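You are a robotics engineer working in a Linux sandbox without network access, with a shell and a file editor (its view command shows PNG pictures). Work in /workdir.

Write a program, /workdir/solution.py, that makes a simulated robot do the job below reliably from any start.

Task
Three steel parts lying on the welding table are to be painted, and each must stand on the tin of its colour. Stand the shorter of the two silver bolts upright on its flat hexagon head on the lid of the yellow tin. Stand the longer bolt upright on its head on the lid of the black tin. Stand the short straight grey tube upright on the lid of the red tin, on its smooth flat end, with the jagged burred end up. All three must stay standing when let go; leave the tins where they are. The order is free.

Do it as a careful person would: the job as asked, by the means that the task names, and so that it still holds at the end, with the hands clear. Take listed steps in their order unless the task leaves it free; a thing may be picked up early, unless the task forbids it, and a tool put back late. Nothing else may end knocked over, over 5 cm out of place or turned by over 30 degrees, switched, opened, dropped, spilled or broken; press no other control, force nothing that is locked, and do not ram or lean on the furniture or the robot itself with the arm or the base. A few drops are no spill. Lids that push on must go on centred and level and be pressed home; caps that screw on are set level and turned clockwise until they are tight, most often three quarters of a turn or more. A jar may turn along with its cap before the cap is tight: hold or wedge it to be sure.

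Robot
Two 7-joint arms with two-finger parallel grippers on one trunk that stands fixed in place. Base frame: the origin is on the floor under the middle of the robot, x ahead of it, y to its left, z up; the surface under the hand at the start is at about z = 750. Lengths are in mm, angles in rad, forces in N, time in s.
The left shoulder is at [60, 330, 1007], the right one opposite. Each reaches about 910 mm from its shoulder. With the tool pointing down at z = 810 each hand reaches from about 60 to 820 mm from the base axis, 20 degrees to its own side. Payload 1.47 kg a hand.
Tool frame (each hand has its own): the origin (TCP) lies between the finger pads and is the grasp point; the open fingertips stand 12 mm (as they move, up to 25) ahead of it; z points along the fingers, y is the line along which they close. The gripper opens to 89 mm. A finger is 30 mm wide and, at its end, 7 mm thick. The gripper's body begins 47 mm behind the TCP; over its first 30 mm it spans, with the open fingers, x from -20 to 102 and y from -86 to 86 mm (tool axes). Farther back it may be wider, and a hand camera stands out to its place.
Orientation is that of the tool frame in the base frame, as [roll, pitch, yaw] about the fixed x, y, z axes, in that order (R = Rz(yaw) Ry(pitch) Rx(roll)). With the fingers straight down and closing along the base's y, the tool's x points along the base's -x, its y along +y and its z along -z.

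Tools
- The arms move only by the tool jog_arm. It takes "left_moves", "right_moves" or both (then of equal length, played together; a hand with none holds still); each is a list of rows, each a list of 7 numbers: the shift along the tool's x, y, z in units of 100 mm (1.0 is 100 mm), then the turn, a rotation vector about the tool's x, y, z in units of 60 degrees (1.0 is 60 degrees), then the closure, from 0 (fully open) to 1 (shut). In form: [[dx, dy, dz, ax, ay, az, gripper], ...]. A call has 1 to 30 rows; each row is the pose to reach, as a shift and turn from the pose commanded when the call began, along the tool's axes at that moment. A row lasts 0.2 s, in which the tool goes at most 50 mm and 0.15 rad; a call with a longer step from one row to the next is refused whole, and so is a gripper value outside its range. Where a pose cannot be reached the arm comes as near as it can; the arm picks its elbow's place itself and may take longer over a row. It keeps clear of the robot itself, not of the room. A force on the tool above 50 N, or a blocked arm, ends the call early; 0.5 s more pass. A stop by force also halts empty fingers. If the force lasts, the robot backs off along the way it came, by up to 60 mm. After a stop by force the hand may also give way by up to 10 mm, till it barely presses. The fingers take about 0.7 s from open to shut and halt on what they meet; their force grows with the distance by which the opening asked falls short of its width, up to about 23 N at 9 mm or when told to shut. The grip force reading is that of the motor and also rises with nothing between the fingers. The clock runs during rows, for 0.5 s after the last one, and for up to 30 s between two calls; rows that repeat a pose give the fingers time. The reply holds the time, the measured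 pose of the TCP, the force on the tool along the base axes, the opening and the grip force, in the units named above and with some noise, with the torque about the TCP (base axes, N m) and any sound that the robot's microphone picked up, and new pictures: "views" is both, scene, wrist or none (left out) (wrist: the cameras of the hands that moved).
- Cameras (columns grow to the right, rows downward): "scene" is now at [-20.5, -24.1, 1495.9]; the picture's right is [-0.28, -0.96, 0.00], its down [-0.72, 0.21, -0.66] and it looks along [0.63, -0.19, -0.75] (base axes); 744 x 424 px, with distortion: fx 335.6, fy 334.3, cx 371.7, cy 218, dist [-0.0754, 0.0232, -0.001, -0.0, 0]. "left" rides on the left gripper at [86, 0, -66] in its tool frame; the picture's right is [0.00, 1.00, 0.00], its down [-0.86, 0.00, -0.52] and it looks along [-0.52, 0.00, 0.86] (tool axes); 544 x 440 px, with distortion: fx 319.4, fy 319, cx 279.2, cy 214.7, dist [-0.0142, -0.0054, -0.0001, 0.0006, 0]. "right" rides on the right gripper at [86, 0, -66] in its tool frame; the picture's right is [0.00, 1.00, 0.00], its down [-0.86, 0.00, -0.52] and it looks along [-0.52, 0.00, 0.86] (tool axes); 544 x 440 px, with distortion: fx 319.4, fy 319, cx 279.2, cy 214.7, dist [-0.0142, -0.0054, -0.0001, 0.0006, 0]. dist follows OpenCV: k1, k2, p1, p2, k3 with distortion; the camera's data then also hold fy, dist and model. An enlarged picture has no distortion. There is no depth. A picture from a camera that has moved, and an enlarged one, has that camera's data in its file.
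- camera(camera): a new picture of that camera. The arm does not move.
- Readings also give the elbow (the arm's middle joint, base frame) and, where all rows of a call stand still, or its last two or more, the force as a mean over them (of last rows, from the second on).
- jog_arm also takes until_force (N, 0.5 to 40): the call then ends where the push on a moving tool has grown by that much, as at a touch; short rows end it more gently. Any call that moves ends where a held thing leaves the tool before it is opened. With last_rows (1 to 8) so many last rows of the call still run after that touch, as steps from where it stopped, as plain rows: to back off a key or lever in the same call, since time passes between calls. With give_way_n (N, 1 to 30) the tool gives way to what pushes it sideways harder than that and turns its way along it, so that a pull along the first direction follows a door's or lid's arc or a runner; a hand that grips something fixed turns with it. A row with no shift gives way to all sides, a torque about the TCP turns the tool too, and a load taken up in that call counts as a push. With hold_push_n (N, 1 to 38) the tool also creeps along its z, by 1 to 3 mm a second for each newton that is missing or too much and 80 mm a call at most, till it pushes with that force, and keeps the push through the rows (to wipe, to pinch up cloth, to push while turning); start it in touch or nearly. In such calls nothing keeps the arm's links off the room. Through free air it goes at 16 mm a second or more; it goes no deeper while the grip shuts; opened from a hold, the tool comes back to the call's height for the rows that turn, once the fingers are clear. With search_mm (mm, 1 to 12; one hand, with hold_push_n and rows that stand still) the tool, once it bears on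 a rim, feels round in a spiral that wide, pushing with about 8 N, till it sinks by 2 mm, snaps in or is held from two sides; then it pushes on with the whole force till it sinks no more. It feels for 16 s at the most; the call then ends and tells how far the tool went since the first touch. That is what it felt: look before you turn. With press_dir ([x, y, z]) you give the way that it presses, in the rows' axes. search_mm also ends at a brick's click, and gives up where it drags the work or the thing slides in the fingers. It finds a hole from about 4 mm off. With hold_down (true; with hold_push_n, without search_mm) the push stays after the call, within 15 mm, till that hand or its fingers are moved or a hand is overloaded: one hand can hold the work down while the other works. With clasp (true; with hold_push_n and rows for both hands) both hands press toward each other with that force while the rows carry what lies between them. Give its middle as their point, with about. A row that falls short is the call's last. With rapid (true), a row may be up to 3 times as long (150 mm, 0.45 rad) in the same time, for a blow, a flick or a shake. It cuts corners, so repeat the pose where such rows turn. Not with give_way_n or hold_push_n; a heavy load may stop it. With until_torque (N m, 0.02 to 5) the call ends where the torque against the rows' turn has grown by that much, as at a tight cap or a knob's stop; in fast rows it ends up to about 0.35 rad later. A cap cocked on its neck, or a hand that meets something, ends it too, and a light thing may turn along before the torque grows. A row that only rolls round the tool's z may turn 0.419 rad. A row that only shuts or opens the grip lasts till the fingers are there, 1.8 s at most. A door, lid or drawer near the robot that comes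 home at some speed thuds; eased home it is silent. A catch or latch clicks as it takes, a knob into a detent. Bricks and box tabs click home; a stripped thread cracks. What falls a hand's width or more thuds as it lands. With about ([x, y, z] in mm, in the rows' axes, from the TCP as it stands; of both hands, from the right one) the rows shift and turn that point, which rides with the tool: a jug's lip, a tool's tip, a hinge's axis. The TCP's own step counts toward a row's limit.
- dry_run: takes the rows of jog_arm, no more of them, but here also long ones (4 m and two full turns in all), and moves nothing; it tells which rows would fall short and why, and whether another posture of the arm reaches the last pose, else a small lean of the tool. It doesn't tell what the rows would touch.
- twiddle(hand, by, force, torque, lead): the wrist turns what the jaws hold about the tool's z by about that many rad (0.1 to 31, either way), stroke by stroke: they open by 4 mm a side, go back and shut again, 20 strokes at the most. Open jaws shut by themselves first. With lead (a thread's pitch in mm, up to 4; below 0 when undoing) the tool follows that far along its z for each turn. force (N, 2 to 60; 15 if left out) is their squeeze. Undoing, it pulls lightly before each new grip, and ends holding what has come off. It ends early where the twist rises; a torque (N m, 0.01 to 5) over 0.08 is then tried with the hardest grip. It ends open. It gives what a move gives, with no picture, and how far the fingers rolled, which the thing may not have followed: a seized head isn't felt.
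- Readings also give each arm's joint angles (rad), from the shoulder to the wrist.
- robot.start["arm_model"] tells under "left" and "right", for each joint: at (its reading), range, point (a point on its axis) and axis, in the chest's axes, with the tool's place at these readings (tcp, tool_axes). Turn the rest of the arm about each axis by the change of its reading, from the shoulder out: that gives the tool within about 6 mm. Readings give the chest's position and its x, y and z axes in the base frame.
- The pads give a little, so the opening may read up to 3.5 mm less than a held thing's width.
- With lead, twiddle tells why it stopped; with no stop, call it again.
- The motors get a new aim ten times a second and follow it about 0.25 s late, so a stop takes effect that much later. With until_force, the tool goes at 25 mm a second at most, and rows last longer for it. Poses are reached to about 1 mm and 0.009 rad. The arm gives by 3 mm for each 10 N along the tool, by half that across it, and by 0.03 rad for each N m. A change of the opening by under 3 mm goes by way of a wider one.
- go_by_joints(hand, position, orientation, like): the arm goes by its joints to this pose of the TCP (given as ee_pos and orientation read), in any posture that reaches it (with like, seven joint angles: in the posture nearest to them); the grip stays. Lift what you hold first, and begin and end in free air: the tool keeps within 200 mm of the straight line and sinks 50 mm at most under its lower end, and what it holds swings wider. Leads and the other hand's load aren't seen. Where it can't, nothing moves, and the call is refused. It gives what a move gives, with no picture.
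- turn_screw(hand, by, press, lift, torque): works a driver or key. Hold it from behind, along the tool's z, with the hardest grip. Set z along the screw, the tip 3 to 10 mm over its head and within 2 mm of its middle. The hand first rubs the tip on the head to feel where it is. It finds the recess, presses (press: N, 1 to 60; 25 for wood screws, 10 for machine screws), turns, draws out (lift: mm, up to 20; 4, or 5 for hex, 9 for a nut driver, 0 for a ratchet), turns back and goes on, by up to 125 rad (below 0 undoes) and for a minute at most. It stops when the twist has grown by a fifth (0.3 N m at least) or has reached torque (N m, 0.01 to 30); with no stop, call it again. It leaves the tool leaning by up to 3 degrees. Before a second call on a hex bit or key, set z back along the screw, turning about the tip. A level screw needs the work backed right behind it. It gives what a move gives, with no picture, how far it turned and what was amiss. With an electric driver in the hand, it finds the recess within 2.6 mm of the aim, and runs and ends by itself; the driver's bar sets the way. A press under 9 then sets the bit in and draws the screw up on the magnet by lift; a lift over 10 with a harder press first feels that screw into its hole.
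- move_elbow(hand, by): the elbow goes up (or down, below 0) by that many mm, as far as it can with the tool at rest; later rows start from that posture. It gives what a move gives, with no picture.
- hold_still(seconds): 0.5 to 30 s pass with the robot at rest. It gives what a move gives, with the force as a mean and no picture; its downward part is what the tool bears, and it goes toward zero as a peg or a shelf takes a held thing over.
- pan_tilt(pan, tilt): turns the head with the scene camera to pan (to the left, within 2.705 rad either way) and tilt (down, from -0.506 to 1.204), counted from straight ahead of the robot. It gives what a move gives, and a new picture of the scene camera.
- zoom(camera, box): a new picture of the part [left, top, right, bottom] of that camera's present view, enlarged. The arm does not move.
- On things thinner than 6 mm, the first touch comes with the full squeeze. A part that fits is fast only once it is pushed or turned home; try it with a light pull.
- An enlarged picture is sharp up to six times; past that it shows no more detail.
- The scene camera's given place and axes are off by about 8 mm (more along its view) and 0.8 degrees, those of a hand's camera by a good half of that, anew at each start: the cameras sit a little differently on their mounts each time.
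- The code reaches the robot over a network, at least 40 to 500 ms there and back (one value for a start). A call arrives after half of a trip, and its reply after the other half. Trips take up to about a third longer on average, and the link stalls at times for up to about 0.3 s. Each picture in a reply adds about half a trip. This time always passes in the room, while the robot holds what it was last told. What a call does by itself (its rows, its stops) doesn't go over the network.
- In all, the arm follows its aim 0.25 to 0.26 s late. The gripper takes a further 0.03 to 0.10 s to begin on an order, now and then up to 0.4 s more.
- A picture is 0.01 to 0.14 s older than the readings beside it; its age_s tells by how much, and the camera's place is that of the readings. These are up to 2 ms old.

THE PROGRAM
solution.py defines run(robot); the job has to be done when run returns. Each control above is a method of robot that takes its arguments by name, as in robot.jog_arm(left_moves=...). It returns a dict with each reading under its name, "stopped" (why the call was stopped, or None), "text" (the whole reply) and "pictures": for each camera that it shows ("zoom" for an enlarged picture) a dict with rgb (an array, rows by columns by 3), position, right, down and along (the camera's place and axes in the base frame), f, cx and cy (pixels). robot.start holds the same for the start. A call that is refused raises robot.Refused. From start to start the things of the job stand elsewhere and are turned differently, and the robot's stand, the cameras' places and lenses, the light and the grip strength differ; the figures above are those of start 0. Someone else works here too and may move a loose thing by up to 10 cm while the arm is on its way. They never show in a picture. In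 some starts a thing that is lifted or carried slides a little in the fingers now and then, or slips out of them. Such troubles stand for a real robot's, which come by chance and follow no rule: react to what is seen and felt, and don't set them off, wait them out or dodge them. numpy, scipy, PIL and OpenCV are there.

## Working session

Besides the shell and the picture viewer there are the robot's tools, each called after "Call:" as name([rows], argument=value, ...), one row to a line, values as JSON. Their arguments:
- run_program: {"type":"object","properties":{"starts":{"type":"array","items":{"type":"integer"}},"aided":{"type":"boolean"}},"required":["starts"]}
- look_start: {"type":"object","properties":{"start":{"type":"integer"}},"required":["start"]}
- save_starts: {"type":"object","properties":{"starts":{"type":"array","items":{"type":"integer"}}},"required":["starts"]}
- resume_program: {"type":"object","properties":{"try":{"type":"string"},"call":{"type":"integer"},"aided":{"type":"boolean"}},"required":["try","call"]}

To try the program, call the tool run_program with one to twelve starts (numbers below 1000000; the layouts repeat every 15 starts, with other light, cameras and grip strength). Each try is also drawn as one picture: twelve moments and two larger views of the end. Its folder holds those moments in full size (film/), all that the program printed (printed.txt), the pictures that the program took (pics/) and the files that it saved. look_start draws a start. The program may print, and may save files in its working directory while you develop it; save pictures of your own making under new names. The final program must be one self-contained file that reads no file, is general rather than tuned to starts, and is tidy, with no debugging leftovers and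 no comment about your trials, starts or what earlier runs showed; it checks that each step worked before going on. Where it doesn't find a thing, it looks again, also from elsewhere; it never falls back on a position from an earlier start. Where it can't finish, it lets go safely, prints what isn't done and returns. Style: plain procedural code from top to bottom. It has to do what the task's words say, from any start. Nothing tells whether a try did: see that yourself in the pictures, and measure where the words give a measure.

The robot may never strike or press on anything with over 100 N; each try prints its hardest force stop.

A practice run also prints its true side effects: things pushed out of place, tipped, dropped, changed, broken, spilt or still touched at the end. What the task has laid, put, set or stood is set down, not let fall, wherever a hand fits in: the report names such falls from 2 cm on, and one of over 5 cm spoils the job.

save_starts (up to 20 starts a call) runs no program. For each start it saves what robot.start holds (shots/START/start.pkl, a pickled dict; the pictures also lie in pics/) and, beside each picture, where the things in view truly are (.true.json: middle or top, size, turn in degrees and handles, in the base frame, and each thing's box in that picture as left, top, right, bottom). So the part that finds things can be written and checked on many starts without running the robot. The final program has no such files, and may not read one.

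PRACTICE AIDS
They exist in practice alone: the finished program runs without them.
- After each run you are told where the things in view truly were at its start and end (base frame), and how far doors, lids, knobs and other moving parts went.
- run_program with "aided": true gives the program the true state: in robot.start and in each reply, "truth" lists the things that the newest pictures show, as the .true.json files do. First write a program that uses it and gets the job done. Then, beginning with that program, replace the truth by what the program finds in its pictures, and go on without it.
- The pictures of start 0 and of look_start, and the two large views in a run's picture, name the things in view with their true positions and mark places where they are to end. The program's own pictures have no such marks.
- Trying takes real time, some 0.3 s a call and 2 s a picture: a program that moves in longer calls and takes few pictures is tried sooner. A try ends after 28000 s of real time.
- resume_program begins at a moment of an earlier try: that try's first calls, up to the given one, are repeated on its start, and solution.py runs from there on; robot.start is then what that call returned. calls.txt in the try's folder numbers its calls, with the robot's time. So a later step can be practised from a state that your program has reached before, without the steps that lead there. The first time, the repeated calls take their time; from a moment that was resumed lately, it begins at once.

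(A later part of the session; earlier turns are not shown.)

```bash
cd /workdir; cat dev/c_vision.py
```

```text
# ---------------------------------------------------------------- pictures

def make_view(picture, offset=(0.0, 0.0, 0.0)):
    """A picture without distortion, with its projection; offset corrects the camera's place.

    sight tells for each pixel how far, measured level from the eye, nothing is known to be in the way.
    """
    lens = np.array([[picture["f"], 0, picture["cx"]],
                     [0, picture.get("fy", picture["f"]), picture["cy"]], [0, 0, 1.0]])
    rgb = np.ascontiguousarray(picture["rgb"])
    if picture.get("dist") is not None:
        maps = cv2.initUndistortRectifyMap(lens, np.array(picture["dist"], float), None, lens,
                                           rgb.shape[1::-1], cv2.CV_32FC1)
        rgb = cv2.remap(rgb, *maps, cv2.INTER_CUBIC, borderMode=cv2.BORDER_REPLICATE)
    axes = np.array([picture["right"], picture["down"], picture["along"]])
    return dict(rgb=rgb, f=picture["f"], eye=picture["position"] + np.array(offset), axes=axes,
                matrix=lens @ axes, sight=np.full(rgb.shape[:2], np.inf, np.float32))


def project(view, points):
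    seen = (points - view["eye"]) @ view["matrix"].T
    return seen[..., :2] / np.maximum(seen[..., 2:], 1.0)


def pixels_per_mm(view, point):
    return view["f"] / max((point - view["eye"]) @ view["axes"][2], 50.0)


def locate(view, points):
    """Row and column of each point, and whether it lies in the picture and is not covered."""
    height, width = view["sight"].shape
    columns, rows = np.moveaxis(np.rint(project(view, points)).astype(int), -1, 0)
    inside = (columns > 1) & (columns < width - 2) & (rows > 1) & (rows < height - 2)
    rows, columns = rows * inside, columns * inside
    away = (points[..., 0] - view["eye"][0]) ** 2 + (points[..., 1] - view["eye"][1]) ** 2
    return rows, columns, inside & (away < view["sight"][rows, columns] ** 2)


def covered(view, corners, beyond=0.0):
    """The view with the picture of a convex solid masked out, from the given level distance on."""
    limit = np.full_like(view["sight"], np.inf)
    corners = corners[(corners - view["eye"]) @ view["axes"][2] > 10]
    if len(corners) > 2:
        cv2.fillConvexPoly(limit, cv2.convexHull(np.rint(project(view, corners)).astype(np.int32)), float(beyond))
    return dict(view, sight=np.minimum(view["sight"], limit))


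def circle(radius, height, degrees):
    """Points and tangents of a circle round the z axis, six numbers to a row."""
    c, s = np.cos(np.multiply(degrees, DEG)), np.sin(np.multiply(degrees, DEG))
    return np.c_[radius * c, radius * s, height + 0 * c, -s, c, 0 * c]


def finger_solids(tool, gap):
    tip, y = fingertip_reach(gap), gap / 2
    blocks = [grid([-16, 16], [y - 0.5, y + 9], [tip + 1, tip - 45]),
              grid([-16, 16], [y, y + 13], [tip - 17, tip - 45]),
              grid([-16, 20], [y, y + 26], [tip - 40, tip - 70])]
    return [apply(tool, block * [1, side, 1]) for block in blocks for side in (1, -1)]


def solid(name, pose):
    """Corners of a cylinder round a thing."""
    radius, length = (TIN_RADIUS + 1, TIN_HEIGHT) if name in TINS else (PARTS[name]["radius"], PARTS[name]["length"])
    return apply(pose, np.vstack([circle(radius, z, np.arange(0, 360, 15))[:, :3] for z in (0, length)]))


def log_grey(view, sigma):
    grey = np.log(view["rgb"].astype(np.float32).mean(2) + 20)
    return cv2.GaussianBlur(grey, (0, 0), sigma)


def shading_at(view, grey, points):
    return cv2.remap(grey, project(view, points).astype(np.float32), None, cv2.INTER_LINEAR)


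def edge_maps(view, point, slacks, firm=1.0):
    """Strength of sharp edges from 0 to 1, in eight directions for each slack (mm at the point)."""
    scale = pixels_per_mm(view, point)
    sigma = max(0.7, 0.4 * scale)
    slopes = []
    for blur in (sigma, 3 * sigma + 1):
        grey = log_grey(view, blur)
        slopes.append((cv2.Sobel(grey, -1, 1, 0) / 8, cv2.Sobel(grey, -1, 0, 1) / 8))
    (across, down), soft = slopes
    faint = max(4.5 * np.percentile(np.hypot(across - soft[0], down - soft[1]), 15), 0.005)
    direction, maps = np.arctan2(across, -down), []
    for angle in np.arange(8) * np.pi / 8:
        c, s = float(np.cos(angle)), float(np.sin(angle))
        size = np.maximum(np.abs(across * s - down * c) - 0.7 * np.abs(soft[0] * s - soft[1] * c) - faint, 0)
        maps.append(np.float32(size / (size + 2 * firm * faint) * np.maximum(np.cos(2 * (direction - angle)), 0)))
    sizes = [2 * int(slack * scale + 0.5) + 1 for slack in slacks]
    return np.stack([cv2.dilate(layer, cv2.getStructuringElement(cv2.MORPH_ELLIPSE, (size, size)))
                     for size in sizes for layer in maps])


def edge_support(view, maps, points, tangents, slack_index=0):
    """How strong an edge the picture has at each point along its tangent, and whether it is in view."""
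    way = project(view, points + tangents) - project(view, points)
    bins = np.rint(np.arctan2(way[..., 1], way[..., 0]) * 8 / np.pi).astype(int) % 8
    rows, columns, visible = locate(view, points)
    return maps[bins + 8 * slack_index, rows, columns] * visible, visible


def climb(score, start, steps, rounds):
    """The best value near start on ever finer grids, and its score; score takes rows of values."""
    best, steps = np.array(start, float), np.array(steps, float)
    pattern = grid(*[[0, -1, 1, -2, 2]] * len(steps))
    for _ in range(rounds):
        trials = best + pattern * steps
        scores = score(trials)
        best, steps = trials[np.argmax(scores)], steps * 0.6
    return best, scores.max()


def camera_offset(picture, tool, gap):
    """Where a hand camera really sits, as a shift in the tool frame, from the outline of the fingers."""
    tip, y = fingertip_reach(gap), gap / 2
    corners = np.array([[-15.5, y + 0.5, tip - 24], [-15.5, y + 0.5, tip], [15.5, y + 0.5, tip],
                        [15.5, y + 7.5, tip], [15.5, y + 7.5, tip - 18]])
    edges = np.vstack([np.c_[np.linspace(a, b, 14)[2:-2], np.tile(unit(b - a), (10, 1))]
                       for a, b in zip(corners, corners[1:])])
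    edges = np.vstack([edges, edges * [1, -1, 1, 1, -1, 1]])
    view = make_view(picture)
    maps = edge_maps(view, tool[:3, 3], [0.0], firm=4.0)

    def score(offsets):
        points = apply(tool, edges[:, :3] - offsets[:, None])
        return edge_support(view, maps, points, edges[:, 3:] @ tool[:3, :3].T)[0].mean(1)

    across = np.arange(-13, 14.0)
    trials = grid(across, across, np.arange(-28, 29, 2.0)) @ view["axes"] @ tool[:3, :3]
    return climb(score, trials[np.argmax(score(trials))], [0.6] * 3, 3)


# ---------------------------------------------------------------- outlines

def lines(sides, start, end, count, toward=0.0):
    """Points and tangents of lines along the z axis, at the given places along y."""
    places = grid([toward], sides, np.linspace(start, end, count))
    return np.c_[places, np.tile(UP, (len(places), 1))]


def crosswise(samples):
    return np.c_[samples[:, :3], np.tile([0, 1, 0], (len(samples), 1))]


def jagged(height, side=0):
    """Edges that run across a tube's rim, as those of burrs do."""
    rim = circle(17.3, height, side + np.linspace(-50, 50, 7))
    return np.vstack([np.c_[rim[:, :3], rim[:, 3:] * slant + UP] for slant in (-0.8, 0.8)])


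def outline(name):
    """The edges that a round thing shows to an eye on its +x side.

    A feature has a weight (below zero where there should be no edge), is exact or loose in
    its place, and is made of pieces that show always, or only from above or below along the axis.
    """
    exact, loose, always, above, below = 0, 1, 0, 1, -1
    near = np.linspace(-60, 60, 5)
    far = near + 180
    if name in TINS:
        around = np.arange(0, 360, 15)
        features = [
            (2, exact, [(circle(34.8, 100, around), always), (circle(36.6, 100, around + 7), always)]),
            (1, exact, [(circle(43, 100, around), always)]),
            (1, exact, [(lines([-41.5, 41.5], 8, 80, 6), always), (circle(43, 2, near), always),
                        (circle(43, 90, near), always)]),
            (-1, exact, [(circle(30, 100, around), always)]),
            (-1, exact, [(circle(41.5, z, near), always) for z in (15, 25, 75)])]
    elif name == "tube":
        features = [
            (2, exact, [(lines([-16.7, 16.7], 3, 100, 10), always)]),
            (1.5, exact, [(circle(17, 0, near), always), (circle(17, 0, far), below)]),
            (2, loose, [(jagged(108), always), (jagged(108, 180), above)]),
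            (-1.5, loose, [(jagged(2), always)]),
            (-2, loose, [(circle(17, z, [-35, 35]), always) for z in range(9, 100, 10)]),
            (-1, exact, [(circle(17, -7, near), above), (circle(17, -7, far), below),
                         (lines([-16.7, 16.7], -14, -8, 2), always),
                         (circle(18, 118, near), below), (circle(18, 118, far), above)])]
    else:
        end = PARTS[name]["length"]
        wide = np.array([-65, -50, -25, 0, 25, 50, 65])
        features = [
            (0.7, exact, [(lines([-6.6, 6.6], 14, end - 1, 8), always)]),
            (2, loose, [(circle(6.6, z, [-45, 0, 45]), always) for z in np.linspace(16, end - 2, 8)]),
            (0.7, exact, [(lines([-11.8, 11.8], 2, 8, 3), always)]),
            (1.5, exact, [(circle(11.2, 0.3, wide), always), (circle(11.2, 0.3, far), below),
                          (circle(11.2, 9, wide), always)]),
            (0.7, exact, [(circle(6.6, end, near), always), (circle(6.6, end, far), above)]),
            (-0.7, exact, [(circle(11.2, z, [-20, 20]), always) for z in (4, 5, 6.5)]),
            (-1.5, loose, [(crosswise(lines([-9.5, 9.5], 22, end, 8)), always)]),
            (-0.5, exact, [(lines([-13, 13], 22, end, 4), always)]),
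            (-1, loose, [(circle(6, end + beyond, side[1:4]), seen)
                         for beyond in (6, 10) for side, seen in ((near, below), (far, above))]),
            (-0.7, loose, [(circle(12, -9, near[1:4]), above), (circle(12, -9, far[1:4]), below)])]
    rows = np.vstack([np.c_[samples, np.tile([seen, slack, k], (len(samples), 1))]
                      for k, (_, slack, pieces) in enumerate(features) for samples, seen in pieces])
    return dict(points=rows[:, :3], tangents=rows[:, 3:6], shown=rows[:, 6], slack=rows[:, 7].astype(int),
                member=np.eye(len(features))[rows[:, 8].astype(int)],
                weights=np.array([feature[0] for feature in features]))


OUTLINES = {name: outline(name) for name in (*TINS, *PARTS)}


def facing(view, poses):
    """The stacked poses, each turned about its own z so that its x faces the camera."""
    axis, turned = poses[:, :3, 2], poses.copy()
    turned[:, :3, 1] = unit(np.cross(axis, view["eye"] - poses[:, :3, 3]))
    turned[:, :3, 0] = np.cross(turned[:, :3, 1], axis)
    return turned


def match(view, maps, name, poses):
    """For stacked poses: how well the picture shows the thing's outline there, at most 1."""
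    model = OUTLINES[name]
    poses = facing(view, poses)
    eyes = (view["eye"] - poses[:, None, :3, 3]) @ poses[:, :3, :3]
    points = model["points"].copy()
    flanks = points[:, 0] == 0
    nearness = (points[flanks, 1] / max(np.median(eyes[..., 0]), 80.0)) ** 2
    points[flanks, 1] /= np.sqrt(1 - nearness)
    tangents = model["tangents"] @ poses[:, :3, :3].transpose(0, 2, 1)
    support, visible = edge_support(view, maps, apply(poses, points), tangents, model["slack"])
    shown = model["shown"] * (eyes[..., 2] - points[:, 2]) >= 0
    counted = np.maximum((shown & visible) @ model["member"], 0.6 * (shown @ model["member"]))
    means = (support * shown) @ model["member"] / np.maximum(counted, 1)
    global MEANS; MEANS = means  # DEV
    return means @ model["weights"] / model["weights"].clip(0).sum()


def thread_share(view, grey, name, poses):
    """For stacked poses: the share of the shading along a bolt's shank that repeats with its thread."""
    along = np.linspace(HEAD_HEIGHT, PARTS[name]["length"], 4 * THREAD_TURNS + 1)
    shank = np.vstack([circle(6.5, along, np.full(len(along), angle))[:, :3] for angle in (-20, 20)])
    points = apply(facing(view, poses), shank)
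    shading = shading_at(view, grey, points).reshape(len(poses), 2, -1).mean(1)
    ripple = np.diff(shading) * locate(view, points[:, 1:len(along)])[2]
    power = np.abs(np.fft.rfft(ripple * np.hanning(len(along) + 1)[1:-1] ** 0.5)) ** 2
    return power[:, THREAD_TURNS] / (power[:, 3:19].sum(1) + 0.02)


def burr_share(view, grey, pose):
    """Of the roughness along a tube's two rims, the share of the top one."""
    angles, roughness = np.arange(-66, 67, 3), []
    for end in (0.0, PARTS["tube"]["length"]):
        arcs = np.stack([circle(17.3, end + z, angles)[:, :3] for z in range(-4, 5)])
        points = apply(facing(view, pose[None])[0], arcs)
        shading = shading_at(view, grey, points)
        steps = (shading[2:] - shading[:-2]) * locate(view, points[1:-1])[2]
        kinks = np.abs(steps[:, :-4] - 2 * steps[:, 2:-2] + steps[:, 4:])
        roughness.append(np.median(kinks, 1).max() + 0.005)
    return roughness[1] / sum(roughness)


def resting_poses(name, upright, floor, values):
    """Poses for rows of x, y and, for a thing that lies, its heading."""
    if upright:
        return make_pose(np.c_[values[:, :2], np.full(len(values), floor)])
    return lying_pose(name, values[:, :2], values[:, 2], floor)


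def matching_maps(view, focus):
    """Edge maps for a rough and for a fine fit of things near a point."""
    sharp, near, loose = np.split(edge_maps(view, focus, [0.3, 0.9, 2.0]), 3)
    return np.vstack([loose, loose]), np.vstack([0.5 * sharp + 0.35 * near + 0.15 * loose, loose])


def best_first(fits):
    return sorted(fits, key=lambda fit: -fit[0])


def spot_things(view, name, upright, floor, centre, reach, count, heading=None):
    """The best few fits (quality, pose) of a thing that rests within reach of a point.

    Thread and burrs tell what it is and which way it lies, unless that is known as a heading.
    """
    places = centre + grid(*[np.arange(-reach, reach + 1, 4.0)] * 2)
    level = floor + (TIN_HEIGHT if name in TINS else 8)
    focus = np.r_[centre, level]
    rough, fine = matching_maps(view, focus)
    scale = pixels_per_mm(view, focus)
    grey = log_grey(view, max(0.4, 0.5 * scale))
    if reach > 60:
        rows, columns, visible = locate(view, np.c_[places, np.full(len(places), level)])
        size = 1 + int(scale * (90 if name in TINS else 45 if name == "tube" else 14))
        places = places[cv2.blur(rough.max(0), (size, size))[rows, columns] * visible > 0.12]
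    trials = places
    if not upright:
        headings = np.arange(0, 360, 8) * DEG if heading is None else [heading]
        trials = np.c_[np.repeat(places, len(headings), 0), np.tile(headings, len(places))]

    def shape(values, maps):
        return match(view, maps, name, resting_poses(name, upright, floor, values))

    def thread(values):
        return thread_share(view, grey, name, resting_poses(name, upright, floor, values))

    def for_all(score):
        return np.concatenate([score(trials[k:k + 500]) for k in range(0, len(trials), 500)] + [[]])

    threaded = name.endswith("bolt") and heading is None
    bonus = 0.0
    if threaded:
        bonus = for_all(thread)
        likely = np.argsort(-bonus)[:4000]
        trials, bonus = trials[likely], 0.5 * np.minimum(bonus[likely], 0.6)
    scores = for_all(lambda values: shape(values, rough)) + bonus
    fits = []
    while len(fits) < count and len(trials):
        first = trials[np.argmax(scores)]
        values, quality = climb(lambda values: shape(values, fine), first, [2.5, 2.5, 3 * DEG][:len(first)], 6)
        pose = resting_poses(name, upright, floor, values[None])[0]
        if threaded:
            quality *= min(1.0, thread(values[None])[0] / 0.38)
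        elif name == "tube" and heading is None:
            quality *= min(1.0, burr_share(view, grey, pose) / 0.72)
        fits.append((quality, pose))
        apart = np.linalg.norm(trials[:, :2] - first[:2], axis=1) > (40 if name in TINS else 14)
        other = apart | (np.cos(trials - first)[:, 2:] < 0).any(1)
        trials, scores = trials[other], scores[other]
    return best_first(fits)


def name_tin(view, pose):
    """Which tin stands there, by the paint under its rim; None if the picture doesn't tell."""
    wall = np.vstack([circle(41.5, z, np.linspace(-60, 60, 16))[:, :3] for z in (64, 70, 76, 81)])
    rows, columns, visible = locate(view, apply(facing(view, pose[None])[0], wall))
    paint = view["rgb"][rows, columns] / (np.median(view["rgb"][view["sight"] > 0], 0) + 1)
    red, green, blue = paint.T
    yellow = np.minimum(red, green) > 1.8 * blue
    reddish = ~yellow & (red > 1.45 * np.maximum(green, blue))
    black = ~yellow & ~reddish & (paint.max(1) < 0.74)
    shares = (np.array([yellow, black, reddish]) & visible).mean(1)
    global RGB; RGB = (shares.round(2), np.median(paint, 0).round(2))  # DEV
    return TINS[np.argmax(shares)] if shares.max() > 0.4 else None


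def shows_wall(view, pose):
    """Whether a view from beside a tin shows both sides of its wall about where the pose puts them."""
    turned = facing(view, pose[None])[0]
    half = TIN_RADIUS / np.sqrt(1 - (TIN_RADIUS / max(np.linalg.norm((view["eye"] - pose[:3, 3])[:2]), 60.0)) ** 2)
    points = apply(turned, lines([-half, half], 66, 98, 12)[:, :3])
    support, visible = edge_support(view, edge_maps(view, points.mean(0), [6.0]), points, UP)
    global WALL; WALL = (support.reshape(2, -1).sum(1) / np.maximum(visible.reshape(2, -1).sum(1), 1e-9)), visible.sum()  # DEV
    return all(support.reshape(2, -1).sum(1) >= 0.48 * visible.reshape(2, -1).sum(1))
```

```bash
cd /workdir; cat dev/e_look.py dev/f_main.py
```

```text
# ---------------------------------------------------------------- looking

def view_from(world, camera, picture):
    """A camera's picture as a view from its corrected place, with the fingers masked out."""
    if camera == "scene":
        return make_view(picture, world["offsets"][camera])
    tool = tool_pose(world, camera)
    view = make_view(picture, tool[:3, :3] @ world["offsets"][camera])
    for corners in finger_solids(tool, finger_gap(world, camera)):
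        view = covered(view, corners)
    return view


def glance(world, hand):
    return view_from(world, hand, world["robot"].camera(camera=hand)["pictures"][hand])


def zoom_on(world, camera, picture, point, half):
    """A new, enlarged view of what lies within half mm of a point in the camera's picture."""
    view = view_from(world, camera, picture)
    size = np.array(view["sight"].shape[::-1])
    extent = size * min(0.5, half * pixels_per_mm(view, point) / size[1])
    centre = np.clip(project(view, point), extent, size - extent)
    box = np.rint([*(centre - extent), *(centre + extent)]).astype(int).tolist()
    return view_from(world, camera, world["robot"].zoom(camera=camera, box=box)["pictures"]["zoom"])


def head_look(world, point, half):
    for hand in HANDS:
        park(world, hand)
    return zoom_on(world, "scene", world["head picture"], point, half)


def hand_look(world, point, half, slant, without, tried):
    """An enlarged view of a point from a hand, about slant off the vertical and not from where it was tried."""
    yaws, tilts = grid(np.arange(0, 360, 20) * DEG, np.arange(-60, 61, 15) * DEG).T
    eyes = make_pose(point, yaws, np.pi + tilts) @ make_pose([0, 0, -300.0])
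    goals = eyes @ make_pose([0, 0, 0], 0, CAMERA_TILT) @ make_pose(-CAMERA_PLACE)
    sight_lines = np.linspace(point, eyes[:, :3, 3], 16, axis=1)[:, 2:]
    sight_room = gap_to_posts(sight_lines, np.zeros(14), obstacles(world, without))
    drawback = 8 * np.abs(np.abs(tilts) - slant) + np.maximum(0, 50 - sight_room) / 6
    for eye in tried:
        drawback += np.maximum(0, 200 - np.linalg.norm(eyes[:, :3, 3] - eye, axis=1)) / 25
    for _ in range(3):
        options = []
        for hand in HANDS:
            joints, cost = rate_poses(world, hand, goals, FULL_GAP, obstacles(world))
            cost += drawback + 0.5 * np.linalg.norm(joints - joints_now(world, hand), axis=1)
            cost[goals[:, 2, 3] < LID_Z + 60] = np.inf
            options.append((cost.min(), hand, np.argmin(cost), joints))
        cost, hand, best, joints = min(options)
        if not np.isfinite(cost):
            break
        make_way_for(world, hand)
        if travel(world, hand, goals[best], joints[best]):
            set_fingers(world, hand, FULL_GAP)
            tried.append(eyes[best, :3, 3])
            picture = world["robot"].camera(camera=hand)["pictures"][hand]
            calibrate(world, hand, picture)
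            return zoom_on(world, hand, picture, point, half)
        world["shunned"][hand].append(goals[best])
    return None


def calibrate(world, hand, picture):
    """Improve the place of a hand's camera from its picture, till that place is well known."""
    if world["calibration"][hand] < 0.6:
        offset, quality = camera_offset(picture, tool_pose(world, hand), finger_gap(world, hand))
        say("calibrate", hand, offset.round(1), round(quality, 2))  # DEV
        if quality > world["calibration"][hand]:
            world["offsets"][hand], world["calibration"][hand] = offset, quality


def tin_places(world):
    return [world["poses"][tin][:2, 3] for tin in TINS if tin in world["poses"]]


def sightings(world, view, name, centre, reach):
    """Likely fits (quality, pose) of a thing near a point, the best first, however it may rest."""
    count = 3 + reach // 50
    if name in TINS:
        fits = [fit for fit in spot_things(view, name, True, TABLE_Z, centre, reach, count)
                if name_tin(view, fit[1]) == name]
    else:
        for other in PARTS:
            if other != name and other in world["poses"]:
                view = covered(view, solid(other, world["poses"][other]))
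        table_view = view
        for place in tin_places(world):
            behind = max(np.linalg.norm(place - view["eye"][:2]) - 15, 0.0)
            table_view = covered(table_view, solid(TINS[0], make_pose([*place, TABLE_Z])), behind)
        fits = []
        for upright in (False, True):
            fits += spot_things(table_view, name, upright, TABLE_Z, centre, reach, count)
            for place in tin_places(world):
                if np.abs(place - centre).max() < reach + 20:
                    fits += spot_things(view, name, upright, LID_Z, place, 40, 4)
    note(world, view, name, centre, reach, best_first(fits))  # DEV
    return best_first(fit for fit in fits if fit[0] > LIKELY)


def inspect(world, name, guess):
    """Look closely, from several sides if need be, at where a thing seems to be.

    True if it is there; its pose is then noted.
    """
    tried, fits = [], []
    for _ in range(3):
        pose = fits[0][1] if fits else guess
        middle, slant = middle_of(name, pose), (45 if name in TINS else 60) * DEG * is_upright(pose)
        view = hand_look(world, middle, 105, slant, name, tried)
        if view:
            fits = best_first(fits + sightings(world, view, name, middle[:2], 56))
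        if not view or (fits[0][0] > PLAIN if fits else len(tried) == 2):
            break
    if not fits or fits[0][0] < SURE:
        return False
    world["poses"][name] = fits[0][1]
    world["first places"].setdefault(name, middle_of(name, fits[0][1])[:2])
    return True


def search_with_head(world, name, places, near):
    """Scan round the given places and inspect what looks like the thing. True once it is found.

    A sighting counts for less the farther it is from where the thing is expected.
    """
    level = LID_Z - 20 if name in TINS else TABLE_Z + 20
    leads = []
    for place in places:
        leads += sightings(world, head_look(world, np.r_[place, level], 170), name, place, 260)
        leads = best_first((quality, pose) for quality, pose in leads
                           if quality > LIKELY + np.linalg.norm(pose[:2, 3] - near) / 5000)[:3]
        while leads and (leads[0][0] > SURE or place is places[-1]):
            _, pose = leads.pop(0)
            if inspect(world, name, pose):
                if name in TINS:
                    world["head errors"].append(world["offsets"]["scene"] + (world["poses"][name] - pose)[:3, 3])
                    world["offsets"]["scene"] = np.mean(world["head errors"], 0)
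                return True
    return False


def search_with_hands(world, name, places, slants):
    """Like search_with_head, with a hand's look at each place from each slant (in degrees)."""
    for place in places:
        tried = []
        for slant in slants:
            view = hand_look(world, np.r_[place, TABLE_Z + 20], 150, slant * DEG, name, tried)
            fits = sightings(world, view, name, place, 160) if view else []
            if fits and inspect(world, name, fits[0][1]):
                return True
    return False


def search(world, name):
    """Look for a thing where it last was, then all over the table and behind the tins. True once it is found."""
    near = world["last places"].get(name, MIDDLE_OF_REACH)
    tiles, hidden, everywhere = (sorted(places, key=lambda place: np.linalg.norm(place - near)) for places in (
        grid([330, 590, 880], [-380, 0, 380]),
        [place + 90 * unit(place) for place in tin_places(world)],
        grid(range(300, 1000, 200), range(-400, 401, 200))))
    if name in world["last places"]:
        if search_with_head(world, name, [near], near) or search_with_hands(world, name, [near], (10, 40, 40)):
            return True
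    return (search_with_head(world, name, tiles, near) or search_with_hands(world, name, hidden, (10, 40, 40))
            or search_with_hands(world, name, everywhere, (30,)))


def is_still_there(world, name):
    """Whether the head sees a thing in its noted pose."""
    pose = world["poses"][name]
    middle = middle_of(name, pose)
    fits = sightings(world, head_look(world, middle, 110), name, middle[:2], 28)
    return any(quality > max(SURE, fits[0][0]) - 0.05 and seen[:3, 2] @ pose[:3, 2] > 0.97
               and mismatch(name, seen, pose) < 14 for quality, seen in fits)


def forget(world, name):
    """Drop a thing's noted pose; the search for it will begin there."""
    world["last places"][name] = middle_of(name, world["poses"].pop(name))[:2]


def survey(world):
    """Bring the noted poses of all things up to date, the big ones first; what can't be found is left out."""
    for name in (*TINS, *sorted(PARTS, key=lambda name: -PARTS[name]["length"])):
        if name in world["poses"] and not (is_still_there(world, name) or inspect(world, name, world["poses"][name])):
            forget(world, name)
        if name not in world["poses"] and world["vain searches"][name] < 2 and not search(world, name):
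            world["vain searches"][name] += 1


def refit(world, hand, name, tolerance):
    """A thing's pose as seen from where the hand is; None if it isn't within tolerance of its noted pose.

    A part that a tin hides from there keeps its noted pose.
    """
    pose, view = world["poses"][name], glance(world, hand)
    if name in PARTS:
        sight_lines = np.linspace(apply(pose, part_spheres(name)[1:3, :3]), view["eye"], 30, axis=1)
        if gap_to_posts(sight_lines, np.zeros(30), obstacles(world, without=name)).min() < 3:
            return pose
    centre, reach = middle_of(name, pose)[:2], 60 if name in TINS else 24
    fits = spot_things(view, name, is_upright(pose), floor_of(pose), centre, reach, 8, heading_of(pose))
    note(world, view, name, centre, reach, fits)  # DEV
    quality, seen = max(fits, key=lambda fit: fit[0] + 0.1 * (mismatch(name, fit[1], pose) < tolerance))
    return seen if quality > AS_EXPECTED and mismatch(name, seen, pose) < tolerance else None


# ---------------------------------------------------------------- handling

def is_holding(world, hand, grip):
    return (abs(finger_gap(world, hand) - grip["width"] + 1) < 4 and world["reply"][hand + "_grasp_force"] > 4
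            and "left the tool" not in (world["reply"]["stopped"] or ""))


def let_go(world, hand, grip, upright):
    """Open gently and draw the hand clear: back from a standing part, up from a lying one."""
    set_fingers(world, hand, grip["width"] + 1, grip["width"] + 7, grip["opening"])
    nudge(world, hand, 65 * (-tool_pose(world, hand)[:3, 2] if upright else UP))


def over_tins(pose, least):
    """A tool pose raised by the least height or more, so that the hand clears any tin, wherever it now stands."""
    return shifted(pose, max(least, LID_Z + 60 - pose[2, 3]) * UP)


def take(world, name, plan):
    """Close the hand on a part. True if it then holds the part; if not, the hand is drawn clear."""
    hand, grip, pose = plan["hand"], plan["grip"], plan["take"]["pose"]
    upright = is_upright(pose)
    make_way_for(world, hand)
    set_fingers(world, hand, grip["opening"])
    goal = pose @ grip["pose"]
    if not travel(world, hand, over_tins(goal, 100 if upright else 65), plan["take"]["joints"]):
        return False
    if not upright:
        free = jog(world, hand, shifted(goal, 60 * UP), step=5.0, until_force=5.0)
        pose = refit(world, hand, name, 18)
        if not free or pose is None:
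            nudge(world, hand, 65 * UP)
            return False
        world["poses"][name], goal = pose, pose @ grip["pose"]
    ready = (jog(world, hand, shifted(goal, (90 if upright else 45) * UP), step=5.0, until_force=5.0)
             and jog(world, hand, shifted(goal, (0 if upright else 4) * UP), step=5.0, until_force=5.0))
    if ready and not upright:
        if touch_down(world, hand, 14):
            stretch = (fingertip_reach(grip["width"]) - fingertip_reach(grip["opening"])) * -goal[2, 2]
            goal[2, 3] = tool_pose(world, hand)[2, 3] + stretch + 1.2
        ready = jog(world, hand, goal) and refit(world, hand, name, 8) is not None
    if ready and is_at(world, hand, goal):
        set_fingers(world, hand, grip["width"] + 8, 0)
        if is_holding(world, hand, grip):
            return True
        set_fingers(world, hand, grip["opening"])
    let_go(world, hand, grip, upright)
    return False


def carry(world, name, plan, way):
    """Bring the held part over the pose in which it is to be put. True if it is still held there."""
    hand, grip = plan["hand"], plan["grip"]
    load = part_spheres(name)
    load[:, :3] = apply(np.linalg.inv(grip["pose"]), load[:, :3])
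    goal = way["pose"] @ grip["pose"]
    hover = shifted(goal, 40 * UP) if way is plan["put"] else over_tins(goal, 40)
    for steady in (True, False):
        arrived = travel(world, hand, hover, way["joints"], load, steady)
        if arrived or not is_holding(world, hand, grip):
            break
    return arrived and is_holding(world, hand, grip)


def set_down(world, name, plan, way):
    """Put the held part on the table or on its tin, and let go once it bears there. True if that was done."""
    hand, grip, target = plan["hand"], plan["grip"], way["pose"].copy()
    tin = PARTS[name]["tin"] if way is plan["put"] and is_upright(target) else None
    if not carry(world, name, plan, way):
        return False
    if tin:
        seen = refit(world, hand, tin, 16)
        if seen is None:
            return False
        world["poses"][tin], target[:2, 3] = seen, seen[:2, 3]
    goal = target @ grip["pose"]
    bears = (jog(world, hand, shifted(goal, 12 * UP), step=4.0, until_force=5.0) and touch_down(world, hand, 27)
             and np.linalg.norm(tool_pose(world, hand)[:2, 3] - goal[:2, 3]) < 6)
    say("bears", bears, "dz", round(tool_pose(world, hand)[2, 3] - goal[2, 3], 1))  # DEV
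    if not bears or not is_holding(world, hand, grip):
        return False
    if tin and not shows_wall(glance(world, hand), world["poses"][tin]):
        say("NO WALL", WALL)  # DEV
        return False
    if tin: say("wall", WALL)  # DEV
    held(world, name, hand, grip)  # DEV
    let_go(world, hand, grip, is_upright(target))
    world["poses"][name] = target
    return True


def move_part(world, name, plan):
    """Carry out a plan. A part that can't be put where it is to go is laid back; one that slips out is left."""
    hand, grip = plan["hand"], plan["grip"]
    show_plan(world, name, plan)  # DEV
    if not take(world, name, plan):
        say("TAKE FAILED")  # DEV
        aimed = plan["take"]["pose"]
        if not inspect(world, name, aimed):
            forget(world, name)
        elif mismatch(name, world["poses"][name], aimed) < 15:
            world["shunned"][hand].append(aimed @ grip["pose"])
        return
    del world["poses"][name]
    world["fallen"].discard(name)
    for way in (plan["put"], plan["take"]):
        if set_down(world, name, plan, way):
            return
        if not is_holding(world, hand, grip):
            break
        say("SET DOWN FAILED")  # DEV
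        world["shunned"][hand].append(way["pose"] @ grip["pose"])
    else:
        touch_down(world, hand, tool_pose(world, hand)[2, 3] - TABLE_Z)
    say("LOST", name, tool_pose(world, hand)[:3, 3].round())  # DEV
    last = tool_pose(world, hand) @ np.linalg.inv(grip["pose"])
    world["last places"][name] = middle_of(name, last)[:2]
    world["fallen"].add(name)
    let_go(world, hand, grip, is_upright(last))


def drag_part(world, name, plan):
    """Draw a part over the table with a light press of the fingertips. It has to be looked for anew after that."""
    hand, start = plan["hand"], plan["start"]
    say("== DRAG", name, hand, brief(name, world["poses"][name]), plan["stroke"], plan["cost"])  # DEV
    make_way_for(world, hand)
    set_fingers(world, hand, 1.0)
    if travel(world, hand, over_tins(start, 65), plan["joints"]):
        if jog(world, hand, shifted(start, 12 * UP), step=5.0, until_force=5.0) and touch_down(world, hand, 32):
            nudge(world, hand, plan["stroke"], step=3.0, hold_push_n=5.0, press_dir=(-start[2, :3]).tolist())
        nudge(world, hand, 65 * UP)
    world["shunned"][hand].append(start)
    forget(world, name)


def is_done(world, name):
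    """Whether a part was last seen standing well on the lid of its tin, and was set there."""
    if name not in world["poses"] or PARTS[name]["tin"] not in world["poses"] or name in world["fallen"]:
        return False
    return is_upright(world["poses"][name]) and mismatch(name, world["poses"][name], lid_pose(world, name)) < 20


def next_move(world):
    """The next part to move and its plan. The farthest tin comes first, so no hand reaches past a standing part."""
    names = [name for name in PARTS if name in world["poses"] and PARTS[name]["tin"] in world["poses"]
             and not is_done(world, name) and world["attempts"][name] < ATTEMPTS_PER_PART]
    for name in sorted(names, key=lambda name: -lid_pose(world, name)[0, 3]):
        plan = plan_move(world, name)
        if plan:
            return name, plan
        say("NO PLAN", name)  # DEV
    return None, None


# ---------------------------------------------------------------- the job

def run(robot):
    world = {
        "robot": robot,
        "reply": robot.pan_tilt(pan=0.0, tilt=0.9),
        "arms": {hand: read_arm(robot.start, hand) for hand in HANDS},
        "closure": dict.fromkeys(HANDS, 0.0),
        "parked": set(),
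        "shunned": {hand: [] for hand in HANDS},
        "offsets": dict.fromkeys(("scene", *HANDS), np.zeros(3)),
        "calibration": dict.fromkeys(HANDS, 0.0),
        "head errors": [],
        "poses": {},
        "first places": {},
        "last places": {},
        "fallen": set(),
        "attempts": Counter(),
        "vain searches": Counter(),
    }
    world["head picture"] = world["reply"]["pictures"]["scene"]

    while True:
        survey(world)
        name, plan = next_move(world)
        if plan is None:
            break
        world["attempts"][name] += 1
        if "stroke" in plan:
            drag_part(world, name, plan)
        else:
            move_part(world, name, plan)

    for hand in HANDS:
        park(world, hand)
    for name, part in PARTS.items():
        if not is_done(world, name):
            print(f"Not done: the {name} was not seen standing on the {part['tin']}.")
```

```bash
cd /workdir; cat dev/d_plan.py dev/z_dev.py dev/inject.py dev/build.py dev/show.py dev/common.py dev/t_reg.py dev/stats.py
```

```text
# ---------------------------------------------------------------- planning

def rate_poses(world, hand, tools, gap, posts):
    """Joint angles for stacked tool poses, and a cost that is infinite where a pose won't do."""
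    arm = world["arms"][hand]
    joints, reached = inverse(arm, tools)
    points = forward(arm, joints)[1]
    room = clearance(tools, points, gap, posts)
    lift = np.maximum(0, LID_Z + 60 - tools[:, 2, 3:]) * UP
    stretch = np.linalg.norm(points[:, 5] + lift - points[:, 0], axis=1)
    across = -tools[:, 1, 3] * np.sign(points[:, 0, 1])
    spare = np.minimum(joints - arm["limits"][0], arm["limits"][1] - joints).min(1)
    cost = (np.maximum(0, 35 - room) ** 2 / 100 + np.maximum(0, stretch - 615) / 10
            + np.maximum(0, across - 150) / 50 + 5 * np.maximum(0, 0.45 - spare)
            + 8 * np.maximum(0, 0.35 - np.abs(joints[:, 5])))
    for failed in world["shunned"][hand]:
        unlike = np.linalg.norm((tools - failed) / [1, 1, 1, 150], axis=(1, 2))
        cost += 6 * np.exp(-unlike ** 2)
    return joints, np.where(reached & (room > 0), cost, np.inf)


def rate_targets(world, name, hand, grip, targets):
    """Like rate_poses, for poses of a part that the hand holds with the given grip."""
    posts = obstacles(world, without=name)
    middle = middle_of(name, targets[0])
    beneath = (np.linalg.norm(posts[:, :2] - middle[:2], axis=1) < posts[:, 2]) & (posts[:, 3] < middle[2])
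    posts[beneath, 3] -= 25
    return rate_poses(world, hand, targets @ grip["pose"], grip["opening"], posts)


def best_way(world, name, hand, grip, pose, before=None):
    """How best to hold a part in a pose, from any side if it stands; before: the joint angles till then."""
    poses = make_pose(pose[:3, 3], np.arange(0, 360, 8) * DEG) if is_upright(pose) else pose[None]
    joints, cost = rate_targets(world, name, hand, grip, poses)
    if before is not None:
        cost += 0.4 * np.linalg.norm(joints - before, axis=1)
    best = np.argmin(cost)
    return dict(pose=poses[best], joints=joints[best], cost=cost[best])


def cheapest(plans):
    return min((plan for plan in plans if np.isfinite(plan["cost"])), key=lambda plan: plan["cost"], default=None)


def lid_pose(world, name):
    return shifted(world["poses"][PARTS[name]["tin"]], TIN_HEIGHT * UP)


def direct_plans(world, name):
    """Plans with each hand and grip that can stand the part on its tin, whether or not it can be taken so."""
    plans = []
    for hand, lean in itertools.product(HANDS, (32, 38, 44, 50)):
        grip = side_grip(name, PARTS[name]["holds"][0], lean * DEG, room=26.0)
        take = best_way(world, name, hand, grip, world["poses"][name])
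        put = best_way(world, name, hand, grip, lid_pose(world, name))
        put["cost"] += abs(lean - 44) / 12
        if np.isfinite(put["cost"]):
            plans.append(dict(hand=hand, grip=grip, take=take, put=put, cost=take["cost"] + put["cost"]))
    return plans


def free_spots(world, name):
    """Places to lay a part down: where it is, and among the places where the parts were first seen."""
    first = world["first places"]
    starts = np.array([first[part] for part in PARTS if part in first])
    hull = cv2.convexHull(np.float32(list(first.values())))
    spots = [spot for spot in np.vstack(starts[:, None] + grid([0, -60, 60], [0, -60, 60]))
             if cv2.pointPolygonTest(hull, spot.tolist(), True) > -45]
    spots = np.array([middle_of(name, world["poses"][name])[:2]] + spots)
    posts = obstacles(world, without=name)
    room = (np.linalg.norm(spots[:, None] - posts[:, :2], axis=2) - posts[:, 2]).min(1)
    return spots[room >= min(PARTS[name]["length"] / 2 + 15, room.max())]


def all_grips(name, upright):
    """The grips with which a part can be shifted, from the surest to the most awkward."""
    sides, leans = (False, True), np.array([0, -20, 20, -36, 36, -50, 50]) * DEG
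    tilts = [0.0] if upright else np.array([0, -1, 1]) * (22 if name == "tube" else 14) * DEG
    grips = [side_grip(name, hold, lean, 10.0 if tilt else 14.0, flipped, tilt)
             for tilt, hold, lean, flipped in itertools.product(tilts, PARTS[name]["holds"], leans, sides)]
    if name != "tube" and not upright:
        grips += [end_grip(name, 0.7 * lean, flipped) for lean, flipped in itertools.product(leans, sides)]
    return grips


def layover_plans(world, name, direct):
    """Plans that lay the part down anew, if possible so that one of the direct plans can take it from there."""
    pose = world["poses"][name]
    headings = np.arange(0, 360, 20) * DEG
    spots = free_spots(world, name)
    targets = lying_pose(name, np.repeat(spots, len(headings), 0), np.tile(headings, len(spots)))
    onward = 50 + np.linalg.norm(targets[:, :2, 3] - MIDDLE_OF_REACH, axis=1) / 10
    for plan in sorted(direct, key=lambda plan: plan["put"]["cost"])[:3]:
        cost = rate_targets(world, name, plan["hand"], plan["grip"], targets)[1]
        onward = np.minimum(onward, 2 * cost + plan["put"]["cost"])
    change = np.linalg.norm((targets - pose) / [2, 2, 2, 100], axis=(1, 2))
    onward += np.where(change > 0.15, change, np.inf)

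    plans = []
    for (rank, grip), hand in itertools.product(enumerate(all_grips(name, is_upright(pose))), HANDS):
        take = best_way(world, name, hand, grip, pose)
        plans.append(dict(hand=hand, grip=grip, take=take, cost=take["cost"] + min(rank / 5, 3 + rank / 40)))
        if sum(plan["take"]["cost"] < 2 for plan in plans) >= 12:
            break
    plans = sorted(plans, key=lambda plan: plan["cost"])[:12]
    for plan in plans:
        joints, cost = rate_targets(world, name, plan["hand"], plan["grip"], targets)
        cost += onward + 0.4 * np.linalg.norm(joints - plan["take"]["joints"], axis=1)
        best = np.argmin(cost)
        plan["put"] = dict(pose=targets[best], joints=joints[best])
        plan["cost"] += cost[best]
    return plans


def plan_drag(world, name):
    """How to draw a part over the table toward open ground, under the shut fingertips; None if they can't."""
    pose, posts = world["poses"][name], obstacles(world, without=name)
    if floor_of(pose) > TABLE_Z:
        return None
    spheres, width = part_spheres(name), PARTS[name]["holds"][0][1]
    centres, around = apply(pose, spheres[:, :3]), np.arange(0, 360, 12) * DEG
    strokes = 50 * make_pose([0, 0, 0], around)[:, :3, 0]
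    rooms = gap_to_posts(centres + np.linspace(0, strokes, 6)[:, :, None], spheres[:, 3], posts)
    inward, lengthwise = strokes[:, :2] @ unit(MIDDLE_OF_REACH - pose[:2, 3]), np.abs(strokes @ pose[:3, 2])
    gain = np.minimum(rooms[-1], 30) / 4 + inward / 15 + lengthwise / 15
    gain[rooms.min(0) < np.minimum(rooms[0], 0) - 5] = -np.inf

    index, yaws, leans, rolls = grid(range(4), around, np.arange(30, 81, 10) * DEG, np.arange(4) * 90 * DEG).T
    tops = np.c_[centres[:, :2], np.full(4, centres[:, 2].max() + width / 2)]
    edges = make_pose(tops[index.astype(int)], yaws) @ make_pose([-0.35 * width, 0, 0], 0, np.pi + leans)
    halves = np.hypot(FINGER_HALF_WIDTH * np.cos(rolls), FINGER_THICKNESS * np.sin(rolls))
    starts = edges @ make_pose(halves[:, None] * [1, 0, 0] - fingertip_reach(0.0) * UP, rolls)
    plans = []
    for hand in HANDS:
        joints, cost = rate_poses(world, hand, starts, 0.0, posts)
        for k in np.argsort(cost)[:20]:
            later = [make_pose(share * (strokes - width * UP)) @ starts[k] for share in (0.5, 1.0)]
            total = cost[k] - gain + sum(rate_poses(world, hand, tools, 0.0, posts)[1] for tools in later) / 4
            plans.append(dict(hand=hand, start=starts[k], joints=joints[k], stroke=strokes[np.argmin(total)],
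                              cost=total.min()))
    return cheapest(plans)


def plan_move(world, name):
    """How to move a part: straight to its tin if there is room, else to a better pose on the table."""
    direct = direct_plans(world, name)
    if not direct:
        return None
    best = cheapest(direct)
    bearable = min(plan["put"]["cost"] for plan in direct) + 3 + 2 * min(world["attempts"][name], 3)
    if best is None or best["cost"] > bearable:
        layover = cheapest(layover_plans(world, name, direct))
        if layover or best is None:
            return layover or plan_drag(world, name)
    best["put"] = best_way(world, name, best["hand"], best["grip"], lid_pose(world, name), best["take"]["joints"])
    return best


import pickle, sys, time, traceback
NAMES={'40 mm hex bolt':'short bolt','55 mm hex bolt':'long bolt','tube stub':'tube','black enamel tin':'black tin','yellow enamel tin':'yellow tin','primer tin':'red tin'}
REC=[]; LINES=[]; TRUTH={}; LAST={}
np.set_printoptions(precision=2,suppress=True,linewidth=250,legacy='1.25' if np.__version__[0]=='2' else False)
def say(*a): LINES.append('%6.1f '%LAST.get('clock',0)+' '.join(map(str,a)))
class Spy:
    def __init__(s,r): s.r=r; s.start=r.start; s.Refused=r.Refused
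    def __getattr__(s,k):
        def f(**kw):
            try: r=getattr(s.r,k)(**kw)
            except s.Refused as e: say('refused',k,str(e)[:200]); raise
            if 'clock' in r: LAST['clock']=r['clock']
            if r.get('pictures'):
                LAST['cam']=kw.get('camera','scene'); TRUTH.clear(); TRUTH.update({NAMES[t['name']]:t for t in r.get('truth') or [] if t['name'] in NAMES})
            return r
        return f
def log(world, hand, what, goal=None):
    r=world['reply']; s=''
    if goal is not None:
        m=np.linalg.inv(tool_pose(world,hand))@goal
        s='miss %.1f %.3f'%(np.linalg.norm(m[:3,3]),Rotation.from_matrix(m[:3,:3]).magnitude())
    say('   .',hand[0],what,r[hand+'_ee_pos'],s,'gap',r[hand+'_finger_gap'],r[hand+'_grasp_force'],'F',r[hand+'_contact_force'],'q',np.round(joints_now(world,hand),2),(r['stopped'] or '')[:110],'THUD' if 'thud' in r['text'] else '')
def brief(name,p):
    return '%s %s%s'%(middle_of(name,p)[:2].round().astype(int),'up' if is_upright(p) else '%d'%(heading_of(p)/DEG),' lid' if floor_of(p)>800 else '')
def note(world,view,name,centre,reach,fits):
    f=sys._getframe(1); tag=f.f_code.co_name
    if tag=='sightings': tag=f.f_back.f_code.co_name
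    tag=tag.replace('_with','')
    if tag=='refit': tag+=str(f.f_locals['tolerance'])
    t=TRUTH.get(name)
    err=' TRUE %s yaw %d tilt %d'%(np.round(t['centre']).astype(int),t['yaw'],t.get('tilt',0)) if t else ''
    say('#%d'%len(REC),tag,LAST['cam'],name,'; '.join('%.2f %s'%(q,brief(name,p)) for q,p in fits[:2]),err)
    v=dict(view); v['rgb']=cv2.imencode('.png',view['rgb'])[1]; v['sight']=cv2.imencode('.png',np.minimum(view['sight'],60000).astype(np.uint16))[1]
    REC.append(dict(tag=tag,cam=LAST['cam'],name=name,view=v,centre=centre,reach=reach,fits=fits,truth=dict(TRUTH),poses=dict(world['poses'])))
def held(world,name,hand,grip):
    t=TRUTH.get(name); p=tool_pose(world,hand)@np.linalg.inv(grip['pose'])
    if t and is_upright(p): say('held',name,np.round(t['centre']-middle_of(name,p),1),'tilt',t.get('tilt'))
def show_plan(world,name,p):
    if sum('FAILED' in l for l in LINES)>12: raise RuntimeError('too many failures')
    g=p['grip']
    say('== PLAN',name,p['hand'],'STAND' if is_upright(p['put']['pose']) else 'lay','lean %d w%d'%(np.degrees(np.arcsin(-g['pose'][2,2])),g['width']),'cost %.1f'%p['cost'],brief(name,p['take']['pose']),'->',brief(name,p['put']['pose']))
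job=run
def run(robot):
    t0=time.time()
    try: job(Spy(robot))
    except Exception: say('CRASH',traceback.format_exc()); print(traceback.format_exc()[-700:])
    finally:
        pickle.dump(REC,open('rec.pkl','wb')); open('log.txt','w').write('\n'.join(LINES)+'\n')
    print('clock %d real %d'%(LAST['clock'],time.time()-t0),{k:sum(k in l for l in LINES) for k in ('PLAN','LOST','FAILED','REFUSED')})


real_carry=carry; DONE=set(); RNG=np.random.default_rng()
def carry(world,name,plan,way):
    hand,grip=plan['hand'],plan['grip']
    if name in DONE or not is_upright(way['pose']): return real_carry(world,name,plan,way)
    kind=RNG.choice(KINDS); way=dict(way)
    if kind=='near':
        d=(plan['take']['pose']-way['pose'])[:2,3]; a=np.arctan2(d[1],d[0])+RNG.uniform(-1.7,1.7)
        way['pose']=shifted(way['pose'],RNG.uniform(45,80)*np.array([np.cos(a),np.sin(a),0]))
    if kind=='table':
        w=best_way(world,name,hand,grip,make_pose([*middle_of(name,plan['take']['pose'])[:2],750]),plan['take']['joints'])
        if np.isfinite(w['cost']): way=w
    if kind=='lie':
        W=[best_way(world,name,hand,grip,lying_pose(name,way['pose'][:2,3],h,LID_Z),plan['take']['joints']) for h in RNG.uniform(0,6.3,6)]
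        W=[w for w in W if w['cost']<6]
        if W: way=W[0]
    if not real_carry(world,name,plan,way): return False
    DONE.add(name); say('INJECT',kind,name); print('inject',kind,name)
    if kind in('low','table','lie'): nudge(world,hand,-(28 if kind=='low' else 35)*UP)
    set_fingers(world,hand,grip['width']+7,grip['opening'])
    return False
KINDS=['near']
import sys,re
s=''.join(open('dev/%s.py'%n).read() for n in ('a_head','b_motion','d_plan','c_vision','e_look','f_main'))
if sys.argv[1]=='final':
    s=''.join(l for l in s.splitlines(True) if '# DEV' not in l)
else:
    s+=open('dev/z_dev.py').read()
    for extra in sys.argv[2:]: s+=open('dev/%s.py'%extra).read()
compile(s,'solution.py','exec')
open('solution.py','w').write(s); print(s.count('\n'),'lines')
exec(open('dev/common.py').read())
ims=[]
for a in sys.argv[3:]:
    pat,sel=a.split(':')
    num=re.fullmatch(r'[\d,]+',sel)
    for r,v in recs(pat,'.' if num else sel,set(map(int,sel.split(','))) if num else None):
        im=v['rgb'].copy(); im[cv2.Canny(np.uint8(v['sight']>50000)*255,50,100)>0]=(255,0,255)
        if r['fits']: draw(im,v,r['name'],r['fits'][0][1])
        cv2.putText(im,r['id'][4:]+' '+r['tag'],(4,18),0,0.6,(255,255,0),2); ims.append(im)
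w=int(sys.argv[2]); mont(ims,'pics/m.png',int(sys.argv[1]),w,int(w*max(i.shape[0]/i.shape[1] for i in ims)))
import sys,pickle,glob,re,time,os
sys.path.insert(0,'dev')
from mont import mont
exec(''.join(open('dev/%s.py'%n).read() for n in ('a_head','b_motion','d_plan','c_vision','e_look','f_main')))
np.set_printoptions(precision=2,suppress=True,linewidth=200,legacy='1.25')
def say(*a): pass
def note(*a): pass
def brief(name,p):
    return '%s %s%s'%(middle_of(name,p)[:2].round().astype(int),'up' if is_upright(p) else '%d'%(heading_of(p)/DEG),' lid' if floor_of(p)>800 else '')
def recs(pattern,tag='.',idx=None):
    for d in sorted(glob.glob('runs/'+pattern)):
        if not os.path.exists(d+'/rec.pkl'): continue
        for i,r in enumerate(pickle.load(open(d+'/rec.pkl','rb'))):
            if re.search(tag,r['tag']+' '+r['cam']+' '+r['name']) and (idx is None or i in idx):
                v=dict(r['view']); v['rgb']=cv2.imdecode(v['rgb'],-1); v['sight']=np.float32(cv2.imdecode(v['sight'],-1)) if 'sight' in v else np.float32(cv2.imdecode(v.pop('open'),-1))*60000
                r['id']=d[5:]+':%d'%i
                yield r,v
def draw(im,v,kind,pose,col=(0,255,0)):
    m=OUTLINES[kind]; f=facing(v,pose[None])[0]; h=(v['eye']-pose[:3,3])@pose[:3,2]
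    for p,w,s in zip(project(v,apply(f,m['points'])),m['member']@m['weights'],m['shown']*(h-m['points'][:,2])>=0):
        if s and w>0 and abs(p).max()<1e4: cv2.circle(im,(int(round(p[0])),int(round(p[1]))),1,col,-1)
exec(open('dev/common.py').read())
import collections; D=collections.defaultdict(list)
for r,v in recs(sys.argv[1],'(inspect|still).* (tube|.*bolt)|inspect|search.*bolt'):
    n=r['name']; t=r['truth'].get(n); w=dict(poses={k:p for k,p in r['poses'].items()})
    if 'still' in r['tag'] and int(r['id'].split(':')[1])%3: continue
    for m in [n]+([{'short bolt':'long bolt','long bolt':'short bolt'}[n]] if 'bolt' in n and r['tag']!='search' else []):
        LIKELY=0; f=sightings(w,v,m,r['centre'],r['reach']); t=r['truth'].get(m)
        if f:
            ok=bool(t and np.linalg.norm(middle_of(m,f[0][1])[:2]-t['centre'][:2])<14)
            D[r['tag'],m.split()[-1],'other' if m!=n else '',ok].append((round(f[0][0],2),r['id'][9:]))
for k in sorted(D): print(k,len(D[k]),sorted(D[k],reverse=not k[-1])[:7])
import sys,glob,re,collections,numpy as np
D=collections.defaultdict(lambda:([],[],[],[]))
for f in sum([glob.glob('runs/%s/log.txt'%p) for p in sys.argv[1:]],[]):
    for l in open(f):
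        m=re.match(r'\s*\S+ #(\d+) (\S+) (\S+) (\w+ \w+|tube) (.*) TRUE \[(.*?)\]',l) 
        m=re.match(r'\s*\S+ #(\d+) (\S+) (\S+) (tube|\w+ \w+) (.*) TRUE \[(.*?)\]',l)
        if not m: continue
        t=np.array(m[6].split(),float); k=(m[2],'scene' if m[3]=='scene' else 'hand',m[4].split()[-1],'up' if t[2]>860 else '')
        F=[(float(q),np.linalg.norm(np.array(p.split(),float)-t[:2])) for q,p in re.findall(r'(-?\d\.\d\d) \[(.*?)\]',m[5])]
        tol=45 if m[2]=='search' else 14
        if F and F[0][1]<tol:
            D[k][0].append(F[0][0]); D[k][1].append(F[0][1])
            if len(F)>1: D[k][2].append(F[0][0]-F[1][0])
        else: D[k][3].append(F[0][0] if F else 0)
for k in sorted(D):
    a,e,g,b=D[k]
    print(' '.join(k).ljust(32),'n%3d'%len(a),('q %.2f %.2f %.2f err %.0f margin %.2f'%(*np.percentile(a,[0,50,100]),max(e),min(g+[1]))) if a else '','| wrong n%d max %.2f'%(len(b),max(b)) if b else '')
```

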